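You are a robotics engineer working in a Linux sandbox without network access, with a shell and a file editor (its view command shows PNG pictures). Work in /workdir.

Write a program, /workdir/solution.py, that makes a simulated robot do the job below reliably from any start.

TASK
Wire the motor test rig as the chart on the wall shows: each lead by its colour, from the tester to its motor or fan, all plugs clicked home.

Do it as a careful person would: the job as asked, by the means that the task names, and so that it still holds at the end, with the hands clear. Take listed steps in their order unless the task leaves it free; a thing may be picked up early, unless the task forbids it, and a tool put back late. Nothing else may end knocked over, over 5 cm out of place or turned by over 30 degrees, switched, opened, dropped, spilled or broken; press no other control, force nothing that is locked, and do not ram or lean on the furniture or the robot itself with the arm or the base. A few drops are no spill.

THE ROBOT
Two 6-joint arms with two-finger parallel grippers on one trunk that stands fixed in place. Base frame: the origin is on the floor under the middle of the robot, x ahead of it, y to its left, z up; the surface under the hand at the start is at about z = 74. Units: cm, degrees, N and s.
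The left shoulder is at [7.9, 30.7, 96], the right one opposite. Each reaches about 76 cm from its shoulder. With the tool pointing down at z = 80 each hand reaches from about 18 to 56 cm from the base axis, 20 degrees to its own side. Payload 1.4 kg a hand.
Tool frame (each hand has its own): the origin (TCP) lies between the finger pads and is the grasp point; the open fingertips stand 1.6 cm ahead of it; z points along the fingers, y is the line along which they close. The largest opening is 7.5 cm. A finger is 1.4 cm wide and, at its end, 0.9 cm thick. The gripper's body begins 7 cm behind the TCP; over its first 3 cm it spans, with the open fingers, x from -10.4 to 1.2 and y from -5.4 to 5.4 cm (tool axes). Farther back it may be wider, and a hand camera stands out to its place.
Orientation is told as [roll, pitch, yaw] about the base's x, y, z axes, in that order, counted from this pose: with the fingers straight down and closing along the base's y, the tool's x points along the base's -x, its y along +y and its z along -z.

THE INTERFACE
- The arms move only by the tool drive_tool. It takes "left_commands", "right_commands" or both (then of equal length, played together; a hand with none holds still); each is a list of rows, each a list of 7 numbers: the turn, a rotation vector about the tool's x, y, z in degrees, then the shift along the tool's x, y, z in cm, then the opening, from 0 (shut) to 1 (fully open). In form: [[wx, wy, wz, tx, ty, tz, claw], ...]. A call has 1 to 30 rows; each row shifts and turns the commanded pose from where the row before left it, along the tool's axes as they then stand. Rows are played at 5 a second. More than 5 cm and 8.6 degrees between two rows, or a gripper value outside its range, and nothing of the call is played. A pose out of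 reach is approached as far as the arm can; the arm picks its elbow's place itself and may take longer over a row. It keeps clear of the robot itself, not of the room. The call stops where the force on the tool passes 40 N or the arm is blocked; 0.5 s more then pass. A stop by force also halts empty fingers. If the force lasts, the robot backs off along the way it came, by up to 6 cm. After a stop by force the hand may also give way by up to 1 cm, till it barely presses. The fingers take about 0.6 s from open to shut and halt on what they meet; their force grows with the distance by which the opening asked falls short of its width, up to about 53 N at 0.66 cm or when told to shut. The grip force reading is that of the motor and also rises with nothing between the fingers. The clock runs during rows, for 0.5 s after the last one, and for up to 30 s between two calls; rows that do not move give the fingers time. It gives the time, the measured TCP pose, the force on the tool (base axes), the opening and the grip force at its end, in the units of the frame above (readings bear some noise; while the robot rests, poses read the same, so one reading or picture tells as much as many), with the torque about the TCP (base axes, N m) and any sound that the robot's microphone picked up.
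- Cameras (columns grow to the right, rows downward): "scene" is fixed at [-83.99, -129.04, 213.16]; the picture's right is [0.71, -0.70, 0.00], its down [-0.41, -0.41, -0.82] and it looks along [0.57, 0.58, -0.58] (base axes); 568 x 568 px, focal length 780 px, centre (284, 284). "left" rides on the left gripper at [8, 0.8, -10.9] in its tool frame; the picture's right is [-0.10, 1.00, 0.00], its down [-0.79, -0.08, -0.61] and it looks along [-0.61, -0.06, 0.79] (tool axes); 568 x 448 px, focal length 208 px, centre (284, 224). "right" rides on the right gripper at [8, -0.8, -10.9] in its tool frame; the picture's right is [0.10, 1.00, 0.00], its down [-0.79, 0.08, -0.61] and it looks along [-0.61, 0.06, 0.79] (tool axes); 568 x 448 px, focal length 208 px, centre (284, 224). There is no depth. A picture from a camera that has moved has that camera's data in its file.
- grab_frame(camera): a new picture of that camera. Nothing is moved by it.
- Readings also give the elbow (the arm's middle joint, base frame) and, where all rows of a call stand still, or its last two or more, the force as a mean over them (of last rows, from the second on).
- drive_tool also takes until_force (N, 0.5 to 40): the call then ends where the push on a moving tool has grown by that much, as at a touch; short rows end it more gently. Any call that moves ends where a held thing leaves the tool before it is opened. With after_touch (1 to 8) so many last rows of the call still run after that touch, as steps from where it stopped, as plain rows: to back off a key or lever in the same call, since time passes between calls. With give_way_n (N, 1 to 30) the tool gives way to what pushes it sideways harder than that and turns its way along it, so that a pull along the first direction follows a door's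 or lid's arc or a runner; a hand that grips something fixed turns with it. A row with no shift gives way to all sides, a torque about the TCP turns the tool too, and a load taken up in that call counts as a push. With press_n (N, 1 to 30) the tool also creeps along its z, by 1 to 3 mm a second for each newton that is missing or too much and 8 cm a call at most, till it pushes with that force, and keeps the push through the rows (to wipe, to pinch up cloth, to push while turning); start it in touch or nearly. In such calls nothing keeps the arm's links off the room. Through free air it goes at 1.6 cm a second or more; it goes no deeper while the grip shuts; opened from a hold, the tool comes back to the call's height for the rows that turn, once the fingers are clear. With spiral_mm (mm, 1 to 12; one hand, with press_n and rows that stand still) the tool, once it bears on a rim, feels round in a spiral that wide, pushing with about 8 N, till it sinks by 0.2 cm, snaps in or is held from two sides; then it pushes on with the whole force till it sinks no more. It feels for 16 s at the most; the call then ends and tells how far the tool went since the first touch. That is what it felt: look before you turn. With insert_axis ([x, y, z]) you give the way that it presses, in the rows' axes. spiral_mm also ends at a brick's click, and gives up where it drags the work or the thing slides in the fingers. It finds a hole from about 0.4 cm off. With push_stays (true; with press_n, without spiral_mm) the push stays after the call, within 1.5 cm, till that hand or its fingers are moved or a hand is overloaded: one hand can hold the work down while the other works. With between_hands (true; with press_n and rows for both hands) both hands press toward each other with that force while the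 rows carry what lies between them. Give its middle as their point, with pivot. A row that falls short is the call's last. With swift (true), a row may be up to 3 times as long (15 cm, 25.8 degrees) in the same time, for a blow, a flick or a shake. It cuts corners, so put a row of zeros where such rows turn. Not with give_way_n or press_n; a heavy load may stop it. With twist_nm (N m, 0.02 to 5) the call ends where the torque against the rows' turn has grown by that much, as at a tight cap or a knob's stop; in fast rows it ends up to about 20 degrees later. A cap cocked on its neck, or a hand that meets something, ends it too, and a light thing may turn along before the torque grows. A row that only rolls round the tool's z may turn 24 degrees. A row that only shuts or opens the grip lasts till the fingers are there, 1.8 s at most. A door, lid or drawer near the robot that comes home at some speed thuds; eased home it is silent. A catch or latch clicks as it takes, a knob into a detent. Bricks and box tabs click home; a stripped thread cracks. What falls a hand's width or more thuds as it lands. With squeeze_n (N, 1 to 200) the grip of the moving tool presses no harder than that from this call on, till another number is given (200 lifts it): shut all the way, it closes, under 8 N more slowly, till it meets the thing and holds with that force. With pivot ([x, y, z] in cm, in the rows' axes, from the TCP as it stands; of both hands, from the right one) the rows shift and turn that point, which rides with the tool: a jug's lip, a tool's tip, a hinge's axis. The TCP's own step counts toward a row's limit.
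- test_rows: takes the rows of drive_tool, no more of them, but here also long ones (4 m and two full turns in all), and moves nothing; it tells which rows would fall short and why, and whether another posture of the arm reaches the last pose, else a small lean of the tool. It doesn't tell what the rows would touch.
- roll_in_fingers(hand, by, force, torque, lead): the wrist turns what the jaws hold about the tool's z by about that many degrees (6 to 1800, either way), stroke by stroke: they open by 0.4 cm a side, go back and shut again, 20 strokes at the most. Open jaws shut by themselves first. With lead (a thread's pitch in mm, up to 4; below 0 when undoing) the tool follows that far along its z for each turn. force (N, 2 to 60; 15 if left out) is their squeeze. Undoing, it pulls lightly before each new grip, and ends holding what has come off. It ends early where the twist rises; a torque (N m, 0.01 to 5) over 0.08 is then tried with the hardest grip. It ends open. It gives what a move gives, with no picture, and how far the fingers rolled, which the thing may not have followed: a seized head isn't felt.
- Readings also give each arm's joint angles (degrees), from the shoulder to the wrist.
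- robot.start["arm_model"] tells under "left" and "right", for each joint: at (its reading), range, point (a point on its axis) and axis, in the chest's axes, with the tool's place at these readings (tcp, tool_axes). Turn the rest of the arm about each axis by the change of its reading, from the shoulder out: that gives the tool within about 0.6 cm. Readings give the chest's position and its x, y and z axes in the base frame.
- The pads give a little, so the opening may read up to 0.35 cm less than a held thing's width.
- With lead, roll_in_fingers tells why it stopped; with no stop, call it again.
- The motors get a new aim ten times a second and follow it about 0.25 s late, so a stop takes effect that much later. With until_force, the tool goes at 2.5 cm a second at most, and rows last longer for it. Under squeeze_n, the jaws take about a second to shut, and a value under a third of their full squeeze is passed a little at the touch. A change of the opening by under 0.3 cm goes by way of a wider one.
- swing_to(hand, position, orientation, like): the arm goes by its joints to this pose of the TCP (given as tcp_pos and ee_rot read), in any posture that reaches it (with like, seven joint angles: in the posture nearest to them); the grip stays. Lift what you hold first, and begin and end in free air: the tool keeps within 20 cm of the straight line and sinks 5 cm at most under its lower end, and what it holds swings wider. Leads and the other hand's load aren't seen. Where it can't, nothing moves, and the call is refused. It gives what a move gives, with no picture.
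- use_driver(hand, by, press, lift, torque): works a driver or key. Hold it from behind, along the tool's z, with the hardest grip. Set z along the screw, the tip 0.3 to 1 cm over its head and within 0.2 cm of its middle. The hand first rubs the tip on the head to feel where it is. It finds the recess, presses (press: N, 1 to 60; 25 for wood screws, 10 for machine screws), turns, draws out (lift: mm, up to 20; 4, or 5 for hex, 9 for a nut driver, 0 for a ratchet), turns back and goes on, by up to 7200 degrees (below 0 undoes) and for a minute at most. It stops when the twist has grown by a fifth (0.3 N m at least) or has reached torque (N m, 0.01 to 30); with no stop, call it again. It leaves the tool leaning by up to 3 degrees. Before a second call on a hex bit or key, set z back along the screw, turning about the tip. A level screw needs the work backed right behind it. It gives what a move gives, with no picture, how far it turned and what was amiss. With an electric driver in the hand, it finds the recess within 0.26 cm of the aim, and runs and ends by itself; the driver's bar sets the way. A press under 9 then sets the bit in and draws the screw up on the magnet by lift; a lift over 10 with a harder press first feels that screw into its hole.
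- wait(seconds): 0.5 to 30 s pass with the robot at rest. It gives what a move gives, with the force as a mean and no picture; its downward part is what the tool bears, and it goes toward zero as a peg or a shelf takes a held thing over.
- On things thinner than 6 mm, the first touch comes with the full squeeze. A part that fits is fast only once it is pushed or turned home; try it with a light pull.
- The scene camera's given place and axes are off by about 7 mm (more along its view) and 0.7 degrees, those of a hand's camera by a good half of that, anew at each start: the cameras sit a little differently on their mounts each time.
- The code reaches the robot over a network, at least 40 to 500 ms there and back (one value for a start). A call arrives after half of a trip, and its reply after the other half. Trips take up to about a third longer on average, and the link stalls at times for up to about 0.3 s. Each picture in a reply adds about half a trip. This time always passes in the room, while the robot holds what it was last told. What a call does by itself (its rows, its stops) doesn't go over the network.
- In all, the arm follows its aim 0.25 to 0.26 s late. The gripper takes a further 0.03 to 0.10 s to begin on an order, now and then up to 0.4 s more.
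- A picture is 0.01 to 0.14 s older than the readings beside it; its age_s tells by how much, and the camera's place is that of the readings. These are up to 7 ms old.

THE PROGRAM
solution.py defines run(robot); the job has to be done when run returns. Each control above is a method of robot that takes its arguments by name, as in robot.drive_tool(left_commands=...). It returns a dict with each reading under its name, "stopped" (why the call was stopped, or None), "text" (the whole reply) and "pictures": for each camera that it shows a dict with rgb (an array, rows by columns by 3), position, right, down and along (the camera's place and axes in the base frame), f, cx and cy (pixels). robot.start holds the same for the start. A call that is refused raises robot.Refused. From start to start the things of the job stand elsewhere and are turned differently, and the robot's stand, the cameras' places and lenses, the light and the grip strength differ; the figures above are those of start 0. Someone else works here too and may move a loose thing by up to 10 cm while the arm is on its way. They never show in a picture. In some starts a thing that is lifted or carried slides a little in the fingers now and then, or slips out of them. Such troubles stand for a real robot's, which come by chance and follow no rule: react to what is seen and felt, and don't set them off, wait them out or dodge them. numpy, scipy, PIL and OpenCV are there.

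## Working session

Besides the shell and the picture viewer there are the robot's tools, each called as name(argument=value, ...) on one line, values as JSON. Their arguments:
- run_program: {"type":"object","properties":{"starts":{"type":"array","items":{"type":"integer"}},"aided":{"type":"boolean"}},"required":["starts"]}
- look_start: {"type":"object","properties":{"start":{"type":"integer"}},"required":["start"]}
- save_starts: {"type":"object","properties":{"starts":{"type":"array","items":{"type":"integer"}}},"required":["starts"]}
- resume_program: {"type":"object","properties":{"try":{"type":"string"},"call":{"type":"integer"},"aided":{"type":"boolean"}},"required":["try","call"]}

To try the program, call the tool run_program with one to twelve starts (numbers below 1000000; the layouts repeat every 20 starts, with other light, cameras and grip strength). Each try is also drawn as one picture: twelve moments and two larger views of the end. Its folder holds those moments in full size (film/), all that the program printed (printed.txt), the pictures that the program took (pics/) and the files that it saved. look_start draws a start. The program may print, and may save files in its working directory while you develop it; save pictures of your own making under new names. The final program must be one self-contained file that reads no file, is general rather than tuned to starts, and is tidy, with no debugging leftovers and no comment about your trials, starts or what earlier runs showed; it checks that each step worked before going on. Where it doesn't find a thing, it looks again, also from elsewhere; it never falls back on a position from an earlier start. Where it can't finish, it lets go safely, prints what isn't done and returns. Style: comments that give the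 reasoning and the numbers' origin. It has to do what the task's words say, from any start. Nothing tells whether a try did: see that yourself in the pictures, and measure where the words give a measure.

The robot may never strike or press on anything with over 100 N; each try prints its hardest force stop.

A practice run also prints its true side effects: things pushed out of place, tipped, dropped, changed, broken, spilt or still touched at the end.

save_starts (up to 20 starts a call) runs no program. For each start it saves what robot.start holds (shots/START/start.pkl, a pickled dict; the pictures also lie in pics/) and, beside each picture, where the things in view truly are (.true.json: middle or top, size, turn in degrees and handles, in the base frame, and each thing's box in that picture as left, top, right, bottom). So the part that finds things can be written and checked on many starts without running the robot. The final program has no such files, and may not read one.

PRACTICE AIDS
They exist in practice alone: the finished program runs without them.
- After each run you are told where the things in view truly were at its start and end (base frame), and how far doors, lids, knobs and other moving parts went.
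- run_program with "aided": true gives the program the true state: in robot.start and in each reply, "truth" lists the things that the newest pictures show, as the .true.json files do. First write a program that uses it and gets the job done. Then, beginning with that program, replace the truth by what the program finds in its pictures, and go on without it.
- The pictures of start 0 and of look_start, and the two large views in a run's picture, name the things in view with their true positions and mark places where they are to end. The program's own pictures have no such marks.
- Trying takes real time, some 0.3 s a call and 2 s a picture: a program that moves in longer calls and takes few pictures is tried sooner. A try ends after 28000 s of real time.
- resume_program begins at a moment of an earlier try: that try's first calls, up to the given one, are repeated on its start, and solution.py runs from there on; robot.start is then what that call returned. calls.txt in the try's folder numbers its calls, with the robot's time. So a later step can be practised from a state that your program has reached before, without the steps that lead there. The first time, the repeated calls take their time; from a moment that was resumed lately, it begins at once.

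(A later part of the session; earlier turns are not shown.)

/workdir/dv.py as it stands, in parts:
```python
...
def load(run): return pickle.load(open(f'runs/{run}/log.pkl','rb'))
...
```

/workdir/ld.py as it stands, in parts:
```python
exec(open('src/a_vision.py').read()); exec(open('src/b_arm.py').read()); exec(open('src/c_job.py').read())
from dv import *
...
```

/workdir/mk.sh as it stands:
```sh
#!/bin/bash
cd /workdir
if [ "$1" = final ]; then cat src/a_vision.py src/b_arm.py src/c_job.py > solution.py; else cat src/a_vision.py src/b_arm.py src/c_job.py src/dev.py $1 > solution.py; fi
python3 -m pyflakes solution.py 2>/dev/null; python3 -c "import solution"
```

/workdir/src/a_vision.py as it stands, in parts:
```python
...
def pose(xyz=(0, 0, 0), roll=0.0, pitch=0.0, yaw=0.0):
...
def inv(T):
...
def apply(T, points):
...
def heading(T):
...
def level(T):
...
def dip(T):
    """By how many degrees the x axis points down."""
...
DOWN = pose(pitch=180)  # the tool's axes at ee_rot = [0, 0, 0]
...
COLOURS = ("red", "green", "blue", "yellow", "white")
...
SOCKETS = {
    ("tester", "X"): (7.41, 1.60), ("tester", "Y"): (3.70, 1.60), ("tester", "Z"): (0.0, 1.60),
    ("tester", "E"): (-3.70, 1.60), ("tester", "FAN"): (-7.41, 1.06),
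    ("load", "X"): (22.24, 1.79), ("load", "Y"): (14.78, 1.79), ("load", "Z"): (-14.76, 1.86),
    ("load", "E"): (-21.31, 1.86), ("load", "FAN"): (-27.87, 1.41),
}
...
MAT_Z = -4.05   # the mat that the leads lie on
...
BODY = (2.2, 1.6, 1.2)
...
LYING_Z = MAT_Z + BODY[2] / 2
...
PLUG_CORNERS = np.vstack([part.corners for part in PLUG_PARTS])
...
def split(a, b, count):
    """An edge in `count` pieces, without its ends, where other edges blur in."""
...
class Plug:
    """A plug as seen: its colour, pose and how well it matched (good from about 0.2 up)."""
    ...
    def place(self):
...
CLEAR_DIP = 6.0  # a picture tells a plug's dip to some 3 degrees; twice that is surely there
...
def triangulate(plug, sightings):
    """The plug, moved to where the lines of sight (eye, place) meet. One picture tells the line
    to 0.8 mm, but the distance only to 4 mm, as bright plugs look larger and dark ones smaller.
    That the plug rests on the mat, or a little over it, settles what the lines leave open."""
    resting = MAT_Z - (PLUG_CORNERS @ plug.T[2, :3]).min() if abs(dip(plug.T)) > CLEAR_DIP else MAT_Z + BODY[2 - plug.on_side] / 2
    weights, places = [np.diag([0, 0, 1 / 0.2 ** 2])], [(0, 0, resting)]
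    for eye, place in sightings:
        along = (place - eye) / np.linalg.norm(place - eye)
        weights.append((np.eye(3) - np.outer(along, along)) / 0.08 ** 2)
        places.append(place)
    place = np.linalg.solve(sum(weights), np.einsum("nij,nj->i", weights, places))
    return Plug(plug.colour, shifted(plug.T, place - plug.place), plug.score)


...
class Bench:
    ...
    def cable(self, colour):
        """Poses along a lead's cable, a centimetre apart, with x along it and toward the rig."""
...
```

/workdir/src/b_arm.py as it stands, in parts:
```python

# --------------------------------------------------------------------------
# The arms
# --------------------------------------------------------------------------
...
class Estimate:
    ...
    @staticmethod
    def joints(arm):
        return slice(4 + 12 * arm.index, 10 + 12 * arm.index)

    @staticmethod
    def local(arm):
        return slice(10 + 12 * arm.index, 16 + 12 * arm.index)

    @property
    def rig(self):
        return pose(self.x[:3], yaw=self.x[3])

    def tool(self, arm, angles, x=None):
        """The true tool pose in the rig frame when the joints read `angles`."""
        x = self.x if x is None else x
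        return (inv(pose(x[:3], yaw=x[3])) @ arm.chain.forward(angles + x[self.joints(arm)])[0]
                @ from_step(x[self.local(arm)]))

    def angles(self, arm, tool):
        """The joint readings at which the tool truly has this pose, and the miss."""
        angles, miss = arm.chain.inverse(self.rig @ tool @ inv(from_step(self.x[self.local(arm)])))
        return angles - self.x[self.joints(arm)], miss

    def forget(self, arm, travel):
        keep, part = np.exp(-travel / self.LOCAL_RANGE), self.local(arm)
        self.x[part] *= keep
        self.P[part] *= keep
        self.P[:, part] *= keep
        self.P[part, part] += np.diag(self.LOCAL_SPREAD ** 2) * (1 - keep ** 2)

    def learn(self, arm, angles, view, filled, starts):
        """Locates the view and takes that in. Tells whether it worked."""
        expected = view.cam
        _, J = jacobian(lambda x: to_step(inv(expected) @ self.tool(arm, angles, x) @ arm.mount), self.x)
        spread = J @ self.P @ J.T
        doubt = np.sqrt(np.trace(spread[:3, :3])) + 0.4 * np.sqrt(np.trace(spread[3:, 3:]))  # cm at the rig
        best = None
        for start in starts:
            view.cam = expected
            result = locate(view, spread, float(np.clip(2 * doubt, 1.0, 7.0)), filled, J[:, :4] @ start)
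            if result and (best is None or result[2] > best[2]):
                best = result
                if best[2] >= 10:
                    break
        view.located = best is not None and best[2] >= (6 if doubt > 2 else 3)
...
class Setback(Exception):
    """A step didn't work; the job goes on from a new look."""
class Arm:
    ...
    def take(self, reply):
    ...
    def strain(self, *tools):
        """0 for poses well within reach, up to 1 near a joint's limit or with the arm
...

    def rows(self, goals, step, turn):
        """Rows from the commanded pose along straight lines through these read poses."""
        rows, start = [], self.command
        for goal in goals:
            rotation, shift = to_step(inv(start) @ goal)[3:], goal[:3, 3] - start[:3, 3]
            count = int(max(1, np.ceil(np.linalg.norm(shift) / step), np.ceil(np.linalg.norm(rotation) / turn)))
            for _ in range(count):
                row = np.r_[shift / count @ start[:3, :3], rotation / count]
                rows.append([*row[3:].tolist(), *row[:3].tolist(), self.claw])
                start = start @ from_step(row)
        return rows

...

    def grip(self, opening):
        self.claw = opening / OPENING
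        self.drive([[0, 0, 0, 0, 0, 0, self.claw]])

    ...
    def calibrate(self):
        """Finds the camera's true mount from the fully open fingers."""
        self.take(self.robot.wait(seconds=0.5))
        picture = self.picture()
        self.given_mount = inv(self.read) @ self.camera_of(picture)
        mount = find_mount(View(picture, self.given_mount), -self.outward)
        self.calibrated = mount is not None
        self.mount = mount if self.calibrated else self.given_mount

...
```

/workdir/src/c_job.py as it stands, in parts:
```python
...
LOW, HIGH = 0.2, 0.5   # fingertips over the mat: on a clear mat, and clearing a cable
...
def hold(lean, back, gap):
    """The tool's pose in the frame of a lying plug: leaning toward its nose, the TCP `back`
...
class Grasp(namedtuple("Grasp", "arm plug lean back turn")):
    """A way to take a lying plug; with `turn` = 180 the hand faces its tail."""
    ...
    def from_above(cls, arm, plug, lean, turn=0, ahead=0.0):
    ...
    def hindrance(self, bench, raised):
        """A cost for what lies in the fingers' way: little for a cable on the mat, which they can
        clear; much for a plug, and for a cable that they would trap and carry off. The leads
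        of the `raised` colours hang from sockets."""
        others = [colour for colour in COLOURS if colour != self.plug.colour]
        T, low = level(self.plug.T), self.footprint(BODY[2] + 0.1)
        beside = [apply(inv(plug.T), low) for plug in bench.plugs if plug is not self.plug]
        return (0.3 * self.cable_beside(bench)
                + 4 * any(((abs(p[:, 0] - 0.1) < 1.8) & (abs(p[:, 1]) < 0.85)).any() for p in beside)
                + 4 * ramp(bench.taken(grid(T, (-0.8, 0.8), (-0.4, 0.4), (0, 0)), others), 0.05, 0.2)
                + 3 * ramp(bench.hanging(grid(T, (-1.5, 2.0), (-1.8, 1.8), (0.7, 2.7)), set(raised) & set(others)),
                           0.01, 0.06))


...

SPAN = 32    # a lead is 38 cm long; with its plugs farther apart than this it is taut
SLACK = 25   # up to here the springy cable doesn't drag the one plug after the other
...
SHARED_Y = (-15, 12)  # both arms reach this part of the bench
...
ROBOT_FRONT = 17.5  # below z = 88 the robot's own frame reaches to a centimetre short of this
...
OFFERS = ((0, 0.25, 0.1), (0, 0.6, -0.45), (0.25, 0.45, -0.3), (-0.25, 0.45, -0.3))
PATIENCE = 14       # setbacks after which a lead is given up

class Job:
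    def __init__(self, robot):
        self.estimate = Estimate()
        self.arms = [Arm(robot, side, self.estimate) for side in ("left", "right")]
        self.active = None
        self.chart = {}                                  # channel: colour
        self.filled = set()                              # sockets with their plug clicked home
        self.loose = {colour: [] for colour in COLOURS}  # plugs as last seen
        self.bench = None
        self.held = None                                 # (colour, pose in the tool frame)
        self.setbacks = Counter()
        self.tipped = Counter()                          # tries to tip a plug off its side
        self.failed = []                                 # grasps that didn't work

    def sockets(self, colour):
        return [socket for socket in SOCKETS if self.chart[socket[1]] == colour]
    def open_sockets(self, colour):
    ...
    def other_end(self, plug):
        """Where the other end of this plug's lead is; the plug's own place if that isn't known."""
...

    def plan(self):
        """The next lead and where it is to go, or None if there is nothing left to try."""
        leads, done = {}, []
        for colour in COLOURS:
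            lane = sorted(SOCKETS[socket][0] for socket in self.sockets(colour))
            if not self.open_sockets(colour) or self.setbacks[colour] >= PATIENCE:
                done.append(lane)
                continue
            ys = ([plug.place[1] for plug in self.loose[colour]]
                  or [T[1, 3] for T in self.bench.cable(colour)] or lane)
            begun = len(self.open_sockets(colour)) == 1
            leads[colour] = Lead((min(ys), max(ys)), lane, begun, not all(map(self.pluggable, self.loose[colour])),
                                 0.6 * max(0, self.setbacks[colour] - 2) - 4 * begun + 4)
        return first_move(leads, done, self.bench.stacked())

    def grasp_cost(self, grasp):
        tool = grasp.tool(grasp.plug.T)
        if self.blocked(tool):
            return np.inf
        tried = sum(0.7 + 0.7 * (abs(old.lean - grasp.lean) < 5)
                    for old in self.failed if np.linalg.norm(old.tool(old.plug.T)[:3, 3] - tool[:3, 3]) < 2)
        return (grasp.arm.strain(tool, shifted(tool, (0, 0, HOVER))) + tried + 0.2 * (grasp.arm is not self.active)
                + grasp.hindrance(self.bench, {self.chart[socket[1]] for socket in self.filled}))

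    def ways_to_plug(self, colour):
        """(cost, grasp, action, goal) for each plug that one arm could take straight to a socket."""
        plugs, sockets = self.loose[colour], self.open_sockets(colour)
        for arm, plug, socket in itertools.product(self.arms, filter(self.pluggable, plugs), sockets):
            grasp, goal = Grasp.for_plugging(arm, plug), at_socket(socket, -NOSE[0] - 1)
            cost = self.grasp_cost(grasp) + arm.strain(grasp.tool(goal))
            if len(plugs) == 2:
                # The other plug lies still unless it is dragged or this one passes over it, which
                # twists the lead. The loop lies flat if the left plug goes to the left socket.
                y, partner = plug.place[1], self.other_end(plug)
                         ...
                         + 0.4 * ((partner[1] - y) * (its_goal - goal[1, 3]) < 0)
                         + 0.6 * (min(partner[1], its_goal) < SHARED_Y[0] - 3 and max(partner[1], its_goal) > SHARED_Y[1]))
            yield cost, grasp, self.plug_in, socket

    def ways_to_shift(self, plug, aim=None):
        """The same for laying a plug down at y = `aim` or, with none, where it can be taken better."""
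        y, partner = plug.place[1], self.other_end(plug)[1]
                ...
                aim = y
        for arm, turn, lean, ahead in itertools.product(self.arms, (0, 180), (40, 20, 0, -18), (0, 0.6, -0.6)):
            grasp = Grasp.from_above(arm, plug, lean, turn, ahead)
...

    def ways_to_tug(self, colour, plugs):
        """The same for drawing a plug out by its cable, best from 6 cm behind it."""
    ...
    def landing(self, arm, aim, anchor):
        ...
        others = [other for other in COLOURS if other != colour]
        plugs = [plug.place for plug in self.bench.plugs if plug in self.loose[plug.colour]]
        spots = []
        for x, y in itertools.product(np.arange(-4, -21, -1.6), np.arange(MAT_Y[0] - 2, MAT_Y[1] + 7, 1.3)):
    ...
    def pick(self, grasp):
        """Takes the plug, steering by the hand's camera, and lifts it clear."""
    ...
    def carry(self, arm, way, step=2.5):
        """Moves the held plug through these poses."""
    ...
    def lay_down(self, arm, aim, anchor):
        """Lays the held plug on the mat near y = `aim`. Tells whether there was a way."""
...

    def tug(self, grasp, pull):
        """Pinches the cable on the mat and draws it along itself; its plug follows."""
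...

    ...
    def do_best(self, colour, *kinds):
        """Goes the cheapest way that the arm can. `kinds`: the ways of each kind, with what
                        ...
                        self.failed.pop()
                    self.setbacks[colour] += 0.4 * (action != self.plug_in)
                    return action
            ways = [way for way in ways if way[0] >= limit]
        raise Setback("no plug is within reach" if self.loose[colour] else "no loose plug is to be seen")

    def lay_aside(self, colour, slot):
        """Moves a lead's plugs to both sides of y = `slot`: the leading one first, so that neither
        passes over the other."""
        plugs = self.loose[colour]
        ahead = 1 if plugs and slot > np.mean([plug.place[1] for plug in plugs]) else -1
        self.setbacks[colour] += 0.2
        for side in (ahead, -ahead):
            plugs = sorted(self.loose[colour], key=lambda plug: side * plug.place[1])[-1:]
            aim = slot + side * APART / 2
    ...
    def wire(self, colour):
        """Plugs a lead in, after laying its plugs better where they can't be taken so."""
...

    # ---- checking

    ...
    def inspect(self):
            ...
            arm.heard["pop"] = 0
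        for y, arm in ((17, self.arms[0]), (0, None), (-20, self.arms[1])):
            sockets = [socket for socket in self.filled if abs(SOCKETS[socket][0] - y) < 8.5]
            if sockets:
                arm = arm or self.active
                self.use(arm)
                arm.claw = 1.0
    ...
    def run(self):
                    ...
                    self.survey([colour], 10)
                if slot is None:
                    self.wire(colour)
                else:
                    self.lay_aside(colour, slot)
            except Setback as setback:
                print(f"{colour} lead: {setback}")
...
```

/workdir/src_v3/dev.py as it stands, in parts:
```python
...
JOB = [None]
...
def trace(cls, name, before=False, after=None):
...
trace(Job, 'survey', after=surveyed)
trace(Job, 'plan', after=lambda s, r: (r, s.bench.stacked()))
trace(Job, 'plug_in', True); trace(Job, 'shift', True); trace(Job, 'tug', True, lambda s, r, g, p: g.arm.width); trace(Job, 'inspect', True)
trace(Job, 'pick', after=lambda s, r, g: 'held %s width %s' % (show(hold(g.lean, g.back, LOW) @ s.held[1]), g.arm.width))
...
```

```bash
cd /workdir && mkdir -p src_v4 && cp src/*.py src_v4/ && python3 - <<'E'
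import re
p='src/c_job.py'; s=open(p).read()

a=s.index('SPAN = 32 '); b=s.index('# --------------------------------------------------------------------------\n# The job')
s=s[:a]+'''LENGTH = 38  # of a lead; left to itself it lies in a U with both plugs side by side
SPAN = 32    # with its plugs farther apart than this it is taut
SLACK = 25   # up to here the springy cable doesn't drag the one plug after the other
APART = 7    # between the plugs of a lead that is laid aside: room for a finger, and for scatter
ACROSS = 15  # so far beyond the robot's middle each arm can take a plug
MAT_Y = (-41, 37)

# A lead as the plan sees it: the y range of its loose plugs and of its sockets, whether one end
# is in already, whether it has to be laid better first, how often it was laid anew, and a cost
# for starting with it now.
Lead = namedtuple("Lead", "lying lane begun awkward laid delay")


def gap_between(a, b):
    return max(a[0] - b[1], b[0] - a[1])


def passes(start, end, y):
    return (y - start) * (y - end) < 0


def covered(lying, lane):
    """How surely (0 to 1) the loop of a lead plugged in at `lane` lies on or by these plugs."""
    return min(max((4 - gap_between(lying, lane)) / 2.5, 0), 1)


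def outline(plugs):
    """The area that a loose lead's U takes up behind its plugs; its bend is often out of sight."""
    along = sum(plug.T[:2, 0] for plug in plugs)
    along = along / (np.linalg.norm(along) + 1e-9)
    return cv2.convexHull(np.float32([plug.place[:2] - back * along + aside * along[::-1] * (1, -1)
                                      for plug in plugs for back in (0, LENGTH / 2) for aside in (-0.3, 0.3)]))


def first_move(leads, done, caught, under, middle):
    """(colour, None) to plug a lead in, or (colour, y) to lay it aside there.

    A plugged lead lies over whatever is loose in front of its sockets, and such a plug can
    hardly be got out without pulling on it. So this searches for the cheapest way in which each
    lead finds its lane clear; taking a plug once more counts about 1. `done`: the lanes of
    finished leads. (a, b) is in `caught` if a, drawn along the mat, may take b with it, and in
    `under` if a lies beneath b. `middle`: the y before the robot's middle."""
    lanes, room = [lead.lane for lead in leads.values()] + done, 5 + APART / 2
    edges = sorted({round(y) for lane in lanes for y in (lane[1] + room, lane[0] - room)})
    slots = [*edges, edges[-1] + APART + 4]
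    tick = itertools.count()
    queue, settled = [(0, 0, {colour: lead.lying for colour, lead in leads.items()}, None)], set()
    while True:
        cost, _, lying, first = heapq.heappop(queue)
        if not lying:
            return first
        if tuple(lying.items()) in settled:
            continue
        settled.add(tuple(lying.items()))
        untouched = {colour for colour in lying if lying[colour] is leads[colour].lying}
        looped = done + [lead.lane for colour, lead in leads.items() if colour not in lying]
        for colour, here in lying.items():
            lead, rest = leads[colour], {other: there for other, there in lying.items() if other != colour}
            pairs = {(colour, other) for other in untouched if colour in untouched}
            # The first plug goes to the nearer socket; the other shouldn't be dragged, least onto a loop.
            stretch, nearer = min((max(abs(y - here[0]), abs(y - here[1])) * (not lead.begun), y) for y in lead.lane)
            dragged = [nearer + SLACK * np.sign(here[0] - nearer)] * 2
            way = (min(here[0], lead.lane[0]), max(here[1], lead.lane[1]))
            moves = [(None, rest, 7 * sum(covered(there, lead.lane) for there in rest.values())
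                      + 5 * bool(pairs & caught) + 2 * (lead.awkward and colour in untouched)
                      + 0.15 * sum(gap_between(way, there) < 0 for there in rest.values())
                      + 0.3 * max(0, stretch - SLACK)
                      + 3 * (stretch > SLACK + 2) * max((covered(dragged, lane) for lane in looped), default=0)
                      + sum(min(ends) < middle - ACROSS and max(ends) > middle + ACROSS for ends in zip(here, lead.lane)))]
            for y in () if lead.begun else [*slots, round(sum(here) / 2)]:
                slot = (y - APART / 2, y + APART / 2)
                # High up an arm gets only half as far across.
                within_reach = (here[1] > middle - ACROSS and y > middle - ACROSS / 2
                                or here[0] < middle + ACROSS and y < middle + ACROSS / 2)
                if within_reach and all(gap_between(slot, there) > 3.5 for there in rest.values()):
                    moves.append((y, {**lying, colour: slot},
                                  1.5 + lead.laid + abs(y - sum(here) / 2) / 100 + 1.2 * bool(pairs & under)
                                  + 0.15 * max(0, MAT_Y[0] - slot[0], slot[1] - MAT_Y[1])
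                                  + 3 * max((covered(slot, lane) for lane in looped), default=0)))
            for y, after, extra in moves:
                heapq.heappush(queue, (cost + extra + (0 if first else lead.delay), next(tick), after,
                                       first or (colour, y)))


'''+s[b:]

s=s.replace('''        self.failed = []                                 # grasps that didn't work
''','''        self.failed = []                                 # grasps that didn't work
        self.laid = []                                   # leads laid anew, each over those before
''')
a=s.index('    def plan(self):'); b=s.index('    def grasp_cost')
s=s[:a]+'''    @property
    def middle(self):
        """The y at which the robot's middle meets the row of loose plugs."""
        return apply(inv(self.estimate.rig), (self.estimate.x[0] - 8, 0, 0))[1]

    def plan(self):
        """The next lead and where it is to go, or None if there is nothing left to try."""
        leads, done, outlines = {}, [], {}
        for colour in COLOURS:
            plugs, lane = self.loose[colour], sorted(SOCKETS[socket][0] for socket in self.sockets(colour))
            if not self.open_sockets(colour) or self.setbacks[colour] >= PATIENCE:
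                done.append(lane)
                continue
            ys = [plug.place[1] for plug in plugs] or [T[1, 3] for T in self.bench.cable(colour)] or lane
            begun = len(self.open_sockets(colour)) == 1
            leads[colour] = Lead((min(ys), max(ys)), lane, begun,
                                 sum(map(self.pluggable, plugs)) < len(self.open_sockets(colour)),
                                 self.laid.count(colour), 0.6 * max(0, self.setbacks[colour] - 2) + 4 * (not begun))
            if plugs and not begun:
                outlines[colour] = outline(plugs)
        # Leads that cross from the outset may be woven; one that was laid anew lies on top.
        layer = Counter({colour: k + 1 for k, colour in enumerate(self.laid)})
        caught = {(a, b) for a, b in itertools.permutations(outlines, 2)
                  if layer[a] <= layer[b] and cv2.intersectConvexConvex(outlines[a], outlines[b])[0] > 1}
        stacked = self.bench.stacked()
        under = {(a, b) for a, b in caught if layer[a] < layer[b] or (b, a) in stacked}
        return first_move(leads, done, caught, under, self.middle)

'''+s[b:]
s=s.replace("tried = sum(0.7 + 0.7 * (abs(old.lean","tried = sum(1.2 + 1.2 * (abs(old.lean")
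s=s.replace("+ 4 * any(((abs(p[:, 0] - 0.1)","+ 6 * any(((abs(p[:, 0] - 0.1)")
s=s.replace("+ 0.6 * (min(partner[1], its_goal) < SHARED_Y[0] - 3 and max(partner[1], its_goal) > SHARED_Y[1]))",
"+ 0.6 * (min(partner[1], its_goal) < self.middle - ACROSS\n                                  and max(partner[1], its_goal) > self.middle + ACROSS))")

a=s.index('    def ways_to_shift'); b=s.index('        for arm, turn, lean, ahead in')
s=s[:a]+'''    def ways_to_hoist(self, colour, aim):
        """The same for lifting a whole lead by one plug and laying it down round y = `aim`."""
        for arm, plug, lean in itertools.product(self.arms, self.loose[colour], (40, 20, 0, -18)):
            grasp = Grasp.from_above(arm, plug, lean)
            cost = self.grasp_cost(grasp)
            if cost < np.inf and self.hoisting(grasp, aim, inv(hold(lean, grasp.back, HIGH))):
                # The plug in the hand is laid more exactly, so it should be the one toward the lanes.
                yield (cost + (40 - lean) / 100 + 0.8 * plug.on_side + abs(heading(plug.T)) / 300
                       + 0.3 * (self.curl(plug) * aim < 0), grasp, self.hoist, aim)

    def curl(self, plug):
        """1 if the lead's U lies to this plug's left, -1 if to its right."""
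        rest = ([other.place for other in self.loose[plug.colour] if other is not plug]
                or [T[:3, 3] for T in self.bench.cable(plug.colour)] or [plug.place])
        return 1 if apply(inv(level(plug.T)), np.mean(rest, 0))[1] > 0 else -1

    def hoisting(self, grasp, aim, held):
        """The held plug's way for a hoist, or None: up over the lead, so that it is drawn out of
        any other like a thread; across; then down and away from the side that it curls to, so that
        the hanging plug is set on its nose and topples with its tail toward the robot."""
        arm, plug, side = grasp.arm, grasp.plug, self.curl(grasp.plug)
        x = max(plug.place[0] - 6, ROBOT_FRONT + 8 - self.estimate.x[0])
        y = plug.place[1] + 3 * side
        y = arm.outward * max(arm.outward * y, arm.outward * self.middle - ACROSS / 2)
        lands = aim + side * APART / 2
        way = [arm.aloft(held, place) for place in ((x, y, HANG - 14), (x, y, HANG), (-13, lands, HANG),
                                                    (LANDS_X, lands, HANG), (LANDS_X - 9, lands - 10 * side, HANG - 15))]
        return None if any(T is None for T in way) else way

    def ways_to_shift(self, plug):
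        """The same for laying one plug where it can be taken better, a little nearer its socket."""
        y, partner = plug.place[1], self.other_end(plug)[1]
        lane = [SOCKETS[socket][0] for socket in self.open_sockets(plug.colour)]
        aim = y + np.clip(min(lane, key=lambda end: abs(end - y)) - y, -8, 8)
        if len(lane) == 2 and passes(y, aim + 5 * np.sign(aim - y), partner):
            aim = y
'''+s[b:]
s=s.replace("        plugs = [plug.place for plug in self.bench.plugs if plug in self.loose[plug.colour]]\n","        plugs = [plug.place for plugs in self.loose.values() for plug in plugs]\n")
s=s.replace('''    def tug(self, grasp, pull):''','''    def hoist(self, grasp, aim):
        arm, colour, side = grasp.arm, grasp.plug.colour, self.curl(grasp.plug)
        way = self.hoisting(grasp, aim, inv(hold(grasp.lean, grasp.back, HIGH)))
        self.pick(grasp)
        self.laid.append(colour)
        self.carry(arm, way[:3], step=2)
        self.carry(arm, way[3:4], step=1)
        arm.rest(3)  # for the swing to die down
        self.carry(arm, way[4:], step=1)
        partner = Plug(colour, pose((LANDS_X, aim + side * APART / 2, LYING_Z)), 0)
        self.loose[colour] = [partner]
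        if not self.lay_down(arm, aim - side * APART / 2, partner.place):
            raise Setback("there is no place for the plug")

    def tug(self, grasp, pull):''')
a=s.index('    def lay_aside'); b=s.index('    # ---- checking')
s=s[:a]+s[b:]
s=s.replace('''                if slot is None:
                    self.wire(colour)
                else:
                    self.lay_aside(colour, slot)
''','''                plugs = self.loose[colour]
                self.do_best(colour, (self.ways_to_plug(colour) if slot is None else self.ways_to_hoist(colour, slot), 2.1),
                             ((way for plug in plugs for way in self.ways_to_shift(plug)), 5.5),
                             (self.ways_to_tug(colour, plugs), 20))
''')
s=s.replace('''                    self.setbacks[colour] += 0.4 * (action != self.plug_in)
                    return action
''','''                    self.setbacks[colour] += 0.4 * (action != self.plug_in)
                    return
''')
s=s.replace('''        for y, arm in ((17, self.arms[0]), (0, None), (-20, self.arms[1])):
            sockets = [socket for socket in self.filled if abs(SOCKETS[socket][0] - y) < 8.5]
            if sockets:
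                arm = arm or self.active
''','''        for y in (17, 0, -20):
            sockets = [socket for socket in self.filled if abs(SOCKETS[socket][0] - y) < 8.5]
            if sockets:
                arm = self.arms[int(y < self.middle)]
''')
s=s.replace('''PATIENCE = 14 ''','''HANG = MAT_Z + LENGTH + 5  # held this high, a lead hangs clear of the others
LANDS_X = -6.5             # where its lower plug is set down: near the rig, with room to swing
PATIENCE = 14 ''')
open(p,'w').write(s)

p='src/b_arm.py'; s=open(p).read()
s=s.replace('''    def rows(self, goals, step, turn):''','''    def aloft(self, held, place):
        """The pose for a held plug at the height of `place`, with its lead hanging over that place,
        or None. The higher and farther off, the more the hand has to lean and to point away from
        the shoulder. The cable leaves the plug backward and comes down some 5.5 cm behind it."""
        dx, dy, _ = place - apply(inv(self.estimate.rig) @ self.chain.chest, self.chain.points[0])
        for share, lean in ((0.3, 55), (0.6, 60), (1, 70)):
            T = pose(pitch=-lean, yaw=share * np.degrees(np.arctan2(dy, dx))) @ DOWN @ held
            T[:3, 3] = place + 5.5 * T[:3, 0] * (1, 1, 0)
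            if self.strain(T @ inv(held)) < 0.8:
                return T
        return None

    def rows(self, goals, step, turn):''')
s=s.replace('''    def grip(self, opening):''','''    def rest(self, seconds):
        self.take(self.robot.wait(seconds=seconds))

    def grip(self, opening):''')
s=s.replace("        self.take(self.robot.wait(seconds=0.5))\n","        self.rest(0.5)\n")
open(p,'w').write(s)

p='src/a_vision.py'; s=open(p).read()
s=s.replace('''    resting = MAT_Z - (PLUG_CORNERS @ plug.T[2, :3]).min() if abs(dip(plug.T)) > CLEAR_DIP else MAT_Z + BODY[2 - plug.on_side] / 2
''','''    resting = MAT_Z + (-(PLUG_CORNERS @ plug.T[2, :3]).min() if abs(dip(plug.T)) > CLEAR_DIP
                       else BODY[2 - plug.on_side] / 2)
''')
open(p,'w').write(s)
p='src/dev.py'; s=open(p).read()
s=s.replace("trace(Job, 'plug_in', True);","trace(Job, 'hoist', True); trace(Job, 'plug_in', True);")
s=s.replace("trace(Job, 'plan', after=lambda s, r: (r, s.bench.stacked()))","""_first = first_move
def first_move(leads, done, caught, under, middle):
    t = time.process_time(); r = _first(leads, done, caught, under, middle)
    print('  #%d plan ->' % JOB[0].arms[0].robot.n, r, 'caught', ' '.join(a[0] + b[0] + '_' * ((a, b) in under) for a, b in sorted(caught)), 'awkward', ''.join(c[0] for c in leads if leads[c].awkward), '%.0fs' % (time.process_time() - t))
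    return r""")
open(p,'w').write(s)
E
./mk.sh final; cat ld.py; cat > p2.py <<'E'
exec(open('ld.py').read())
import time
chart={'X': 'red', 'Y': 'green', 'Z': 'blue', 'E': 'yellow', 'FAN': 'white'}
for s in range(20):
    P={}; names={}
    for f in glob.glob(f'shots/{s}/pics/*.true.json'):
        t=json.load(open(f)); t=t if isinstance(t,list) else t['things']
        for a in t:
            names[a['name']]=a
            if 'plug' in a['name']: P.setdefault(a['name'].split()[0],{})[tuple(a['centre'])]=a
    if s==0: print({k:v['centre'] for k,v in names.items()})
E
python3 p2.py
```

```text
exec(open('src/a_vision.py').read()); exec(open('src/b_arm.py').read()); exec(open('src/c_job.py').read())
from dv import *
import glob,os
np.set_printoptions(suppress=True, linewidth=200, precision=2)
def views(run):
    L=load(run); out=[]
    for side in ('left','right'):
        pics=sorted(glob.glob(f'runs/{run}/pics/*_{side}.png'),key=lambda f:int(os.path.basename(f).split('_')[0]))[1:]
        G=[l for l in L if l['name']=='grab_frame' and l['kw']['camera']==side]
        for f,g in zip(pics,G):
            if 'cam' in g: out.append((g['n'],f,g))
    return sorted(out,key=lambda a:a[0])
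def mkview(f,g):
    j=json.load(open(f[:-4]+'.json')) if os.path.exists(f[:-4]+'.json') else {}
    v=View(dict(rgb=np.array(Image.open(f).convert('RGB')),f=g.get('f',j.get('f',207.9)),cx=g.get('cx',284),cy=g.get('cy',224)),g['cam']); tool=g['tool']
    for s in (1, -1): v.cover(apply(tool, (np.array(FINGER_HULL) + (0, g['width'] / 2, 0)) * (1, s, 1)))
    v.cover(apply(tool,PALM_HULL)); v.located=g['located']
    return v
{'red lead': [28.6, -24.0, 74.4], 'red plug': [40.2, -25.1, 74.6], 'green lead': [26.5, 14.6, 74.3], 'green plug': [36.0, 9.2, 74.6], 'blue lead': [28.0, -28.3, 74.4], 'blue plug': [36.1, -35.8, 74.6], 'yellow lead': [36.0, -1.2, 74.3], 'yellow plug': [46.7, -1.8, 74.6], 'white lead': [34.0, -8.9, 74.4], 'white plug': [44.2, -13.3, 74.6]}
```

```bash
cd /workdir && cat > p2.py <<'E'
exec(open('ld.py').read())
import time
chart={'X': 'red', 'Y': 'green', 'Z': 'blue', 'E': 'yellow', 'FAN': 'white'}
for s in range(20):
    P={}
    for f in glob.glob(f'shots/{s}/pics/*.true.json'):
        t=json.load(open(f)); t=t if isinstance(t,list) else t['things']
        for a in t:
            if 'plug' in a['name']: P.setdefault(a['name'].split()[0],{})[tuple(a['centre'])]=a
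    allp=np.array([p for c in P for p in P[c]])
    off=min((1.23,-3.77,-8.77,6.23),key=lambda o:abs(o-allp[:,1].mean())); rx=min(x for x in (40.9,45.9,50.9,55.9) if x>allp[:,0].max()+3)
    plugs={c:[Plug(c,pose((p[0]-rx,p[1]-off,LYING_Z),yaw=a['yaw']+90),1) for p,a in P[c].items()] for c in P}
    def pl(p): return p.place[0]+rx-19.3*np.cos(np.radians(heading(p.T)))>17.5
    leads={c:Lead((min(p.place[1] for p in plugs[c]),max(p.place[1] for p in plugs[c])),sorted(SOCKETS[k][0] for k in SOCKETS if chart[k[1]]==c),False,sum(map(pl,plugs[c]))<2,0,0) for c in P}
    o={c:outline(plugs[c]) for c in P}
    caught={(a,b) for a,b in itertools.permutations(o,2) if cv2.intersectConvexConvex(o[a],o[b])[0]>1}
    done=[];out=[];t0=time.time();tt=None
    txt=' '.join('%s%.0f%s'%(c[0],np.mean(l.lying),'*'*int(l.awkward)) for c,l in sorted(leads.items(),key=lambda a:-a[1].lying[0]))+' | '+' '.join(a[0]+b[0] for a,b in caught if a<b)
    while leads and len(out)<12:
        c,y=first_move(leads,done,caught,set(),-off); tt=tt or time.time()-t0; out.append(c[0].upper() if y is None else f'{c[0]}>{y}')
        caught={p for p in caught if c not in p}
        if y is None: done.append(leads.pop(c).lane)
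        else: leads[c]=leads[c]._replace(lying=(y-3.5,y+3.5),awkward=False,laid=leads[c].laid+1)
    print(s,rx,off,txt,'|',' '.join(out),'%.1fs'%tt)
E
python3 p2.py
```

```text
0 50.9 -8.77 g20* y10 w-2 r-13 b-25 | br wy | w>-36 r>-5 r>31 B Y W g>20 G R 1.4s
1 50.9 6.23 g21 y11 w-5 r-17 b-21 | br gy | b>-36 r>31 W B y>11 Y G R 0.6s
2 50.9 1.23 g24 y8 w1 r-13 b-15 | br wy | w>-30 r>42 B Y G R W 0.2s
3 45.9 -8.77 g20 y8 w1* r-9* b-26* | gy | r>-9 r>31 w>-5 b>-36 W B g>20 Y G R 1.5s
4 50.9 1.23 g27 y11 w1 r-14 b-20 | br gy | b>-36 r>42 W B y>11 Y G R 0.7s
5 45.9 1.23 y14 g13* w4 r-11* b-24 | gw br gy | b>-36 g>31 r>42 W B Y G R 1.0s
6 45.9 -3.77 g19 y9 w-3 r-3* b-26* | rw gy | b>-36 r>31 W B g>19 Y G R 0.3s
7 45.9 -3.77 g26 y11* w2 r-11 b-20* | gy | b>-36 r>42 W B y>11 Y G R 0.7s
8 50.9 -8.77 y16 g13* w1 r-10 b-20* | gw br gy | b>-36 g>31 w>-23 r>5 W Y R G B 1.3s
9 50.9 -3.77 g25 y16 r-6 w-7 b-20 | br rw gy | r>5 b>-36 W g>31 Y R G B 0.4s
10 45.9 1.23 g20 y11 w-4 r-13 b-19 | rw br | b>-36 r>31 W B Y G R 0.2s
11 50.9 -3.77 g24* y13 w-2 r-8 b-19 |  | g>24 b>-36 r>42 W B Y G R 0.9s
12 45.9 -3.77 g25 y9 w-0 r-12 b-25* | wy | w>-1 b>-36 r>42 W B Y G R 0.6s
13 40.9 -8.77 g23* y18* w4* r-10* b-22* | br | b>-36 g>31 w>-23 r>5 W y>18 Y R G B 2.3s
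14 50.9 1.23 g26 y8 w-2 r-14 b-25* |  | b>-36 r>42 W B Y G R 0.2s
15 45.9 -3.77 g25 y9* w0 r-12 b-24* | wy | w>-36 g>31 b>-1 y>-23 R B G Y W 0.9s
16 50.9 1.23 g20 y11 w-1 r-11 b-20 | rw | b>-36 r>31 W B Y G R 0.1s
17 40.9 1.23 g19* y12* w0* r-13* b-28* |  | w>0 b>-36 r>31 W B y>8 Y g>19 G R 1.9s
18 50.9 1.23 g22 y8 w-0 r-4* b-15 | rw | b>-36 r>31 W B Y G R 0.1s
19 45.9 1.23 g21* y8* w4 r-10 b-16* | br gy | b>-36 r>31 W B y>8 Y g>8 G R 1.2s
```

View /workdir/start0/pics/000_scene.png

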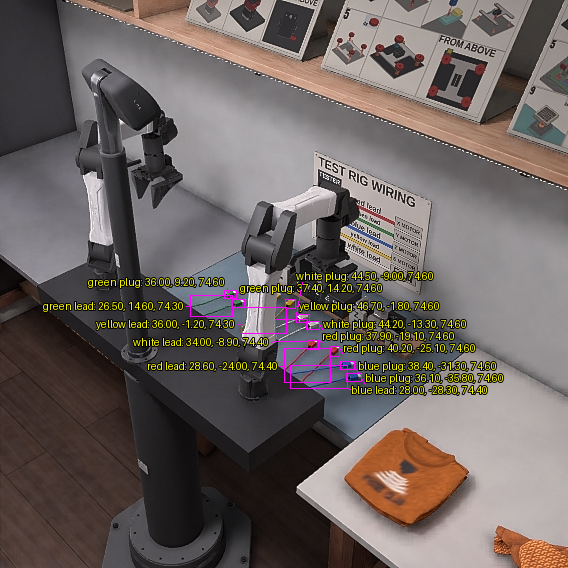

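```bash
cd /workdir && ls runs/016_start4/ runs/016_start4/pics | head -60; cat sv.py; cat top2.py
```

```text
runs/016_start4/:
calls.txt
film
film.png
log.pkl
map_014.png
map_048.png
map_085.png
map_124.png
pics
printed.txt
solution.py

runs/016_start4/pics:
000_left.json
000_left.png
000_right.json
000_right.png
000_scene.json
000_scene.png
004_right.json
004_right.png
007_right.json
007_right.png
009_right.json
009_right.png
014_left.json
014_left.png
017_left.json
017_left.png
019_left.json
019_left.png
022_left.json
022_left.png
024_left.json
024_left.png
030_scene.json
030_scene.png
032_scene.json
032_scene.png
037_scene.json
037_scene.png
039_scene.json
039_scene.png
045_left.json
045_left.png
051_left.json
051_left.png
055_right.json
055_right.png
059_left.json
059_left.png
060_scene.json
060_scene.png
064_right.json
064_right.png
066_right.json
066_right.png
068_right.json
068_right.png
# usage: sv.py run crop scale n1 n2 ... : show looks, upright
import sys
exec(open('ld.py').read())
run,crop,sc=sys.argv[1:4]; ns=list(map(int,sys.argv[4:])); sc=float(sc)
V={n:(f,g) for n,f,g in views(run)}
ims=[]
for n in ns:
    f,g=V[n]; im=np.array(Image.open(f).convert('RGB'))
    if crop!='-':
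        x0,y0,x1,y1=map(int,crop.split(',')); im=im[y0:y1,x0:x1]
    im=up(im[::-1,::-1],sc); cv2.putText(im,str(n),(3,14),0,0.5,(255,255,0),1); ims.append(im)
save(tile(ims,max(1,1600//ims[0].shape[1])))
# top view crops: top2.py run:n:x0,x1,y0,y1 ...
import sys
exec(open('ld.py').read())
ims=[]
for spec in sys.argv[1:]:
    run,nmax,box=spec.split(':'); x0,x1,y0,y1=map(float,box.split(','))
    V=[(n,f,g) for n,f,g in views(run) if int(nmax)-9<=n<=int(nmax)]
    X,Y=np.meshgrid(np.linspace(x1,x0,450),np.linspace(y1,y0,int(450*(y1-y0)/(x1-x0))),indexing='ij'); P=np.dstack([X,Y,0*X+MAT_Z+.3]); c=P.mean((0,1))
    vs=[mkview(f,g) for n,f,g in V]
    v=min((v for v in vs if v.inside(v.pixels(c),20)),key=lambda v:np.linalg.norm(v.eye-c))
    im=v.sample(v.rgb,v.pixels(P)); im=(255*(im/im.max())**.8).astype(np.uint8); cv2.putText(im,spec[4:],(3,14),0,.5,(255,255,0),1); ims.append(im)
save(tile(ims,4))
```

```bash
cd /workdir && sed -i 's/    slots = \[\*edges, edges\[-1\] + APART + 4\]/    slots = [*edges, edges[-1] + APART - 1, edges[-1] + APART + 4]/' src/c_job.py && python3 p2.py | cut -d'|' -f3 | paste -sd';' && ./mk.sh
```

```text
 w>-36 r>-5 r>31 B Y W g>20 G R 1.8s; b>-36 r>31 W B y>11 Y G R 0.8s; w>-30 r>37 B Y G R W 0.1s; r>-9 r>31 w>-5 b>-36 W B g>20 Y G R 2.2s; b>-36 r>37 W B y>11 Y G R 0.6s; b>-36 g>31 r>42 W B Y G R 1.5s; b>-36 r>31 W B g>19 Y G R 0.4s; b>-36 r>37 W B y>11 Y G R 0.7s; b>-36 g>31 w>-23 r>5 W Y R G B 1.7s; r>5 b>-36 W g>31 Y R G B 0.6s; b>-36 r>31 W B Y G R 0.2s; b>-36 r>37 W B Y g>24 G R 0.7s; b>-36 w>-1 r>37 W B Y G R 0.6s; b>-36 g>31 w>-23 r>5 W y>18 Y R G B 3.6s; b>-36 r>37 W B Y G R 0.1s; w>-36 g>31 b>-1 y>-23 R B G Y W 1.7s; b>-36 r>31 W B Y G R 0.1s; w>0 b>-36 r>31 W B y>8 Y g>19 G R 2.8s; b>-36 r>31 W B Y G R 0.1s; b>-36 r>31 W B y>8 Y g>8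 G R 1.7s
```

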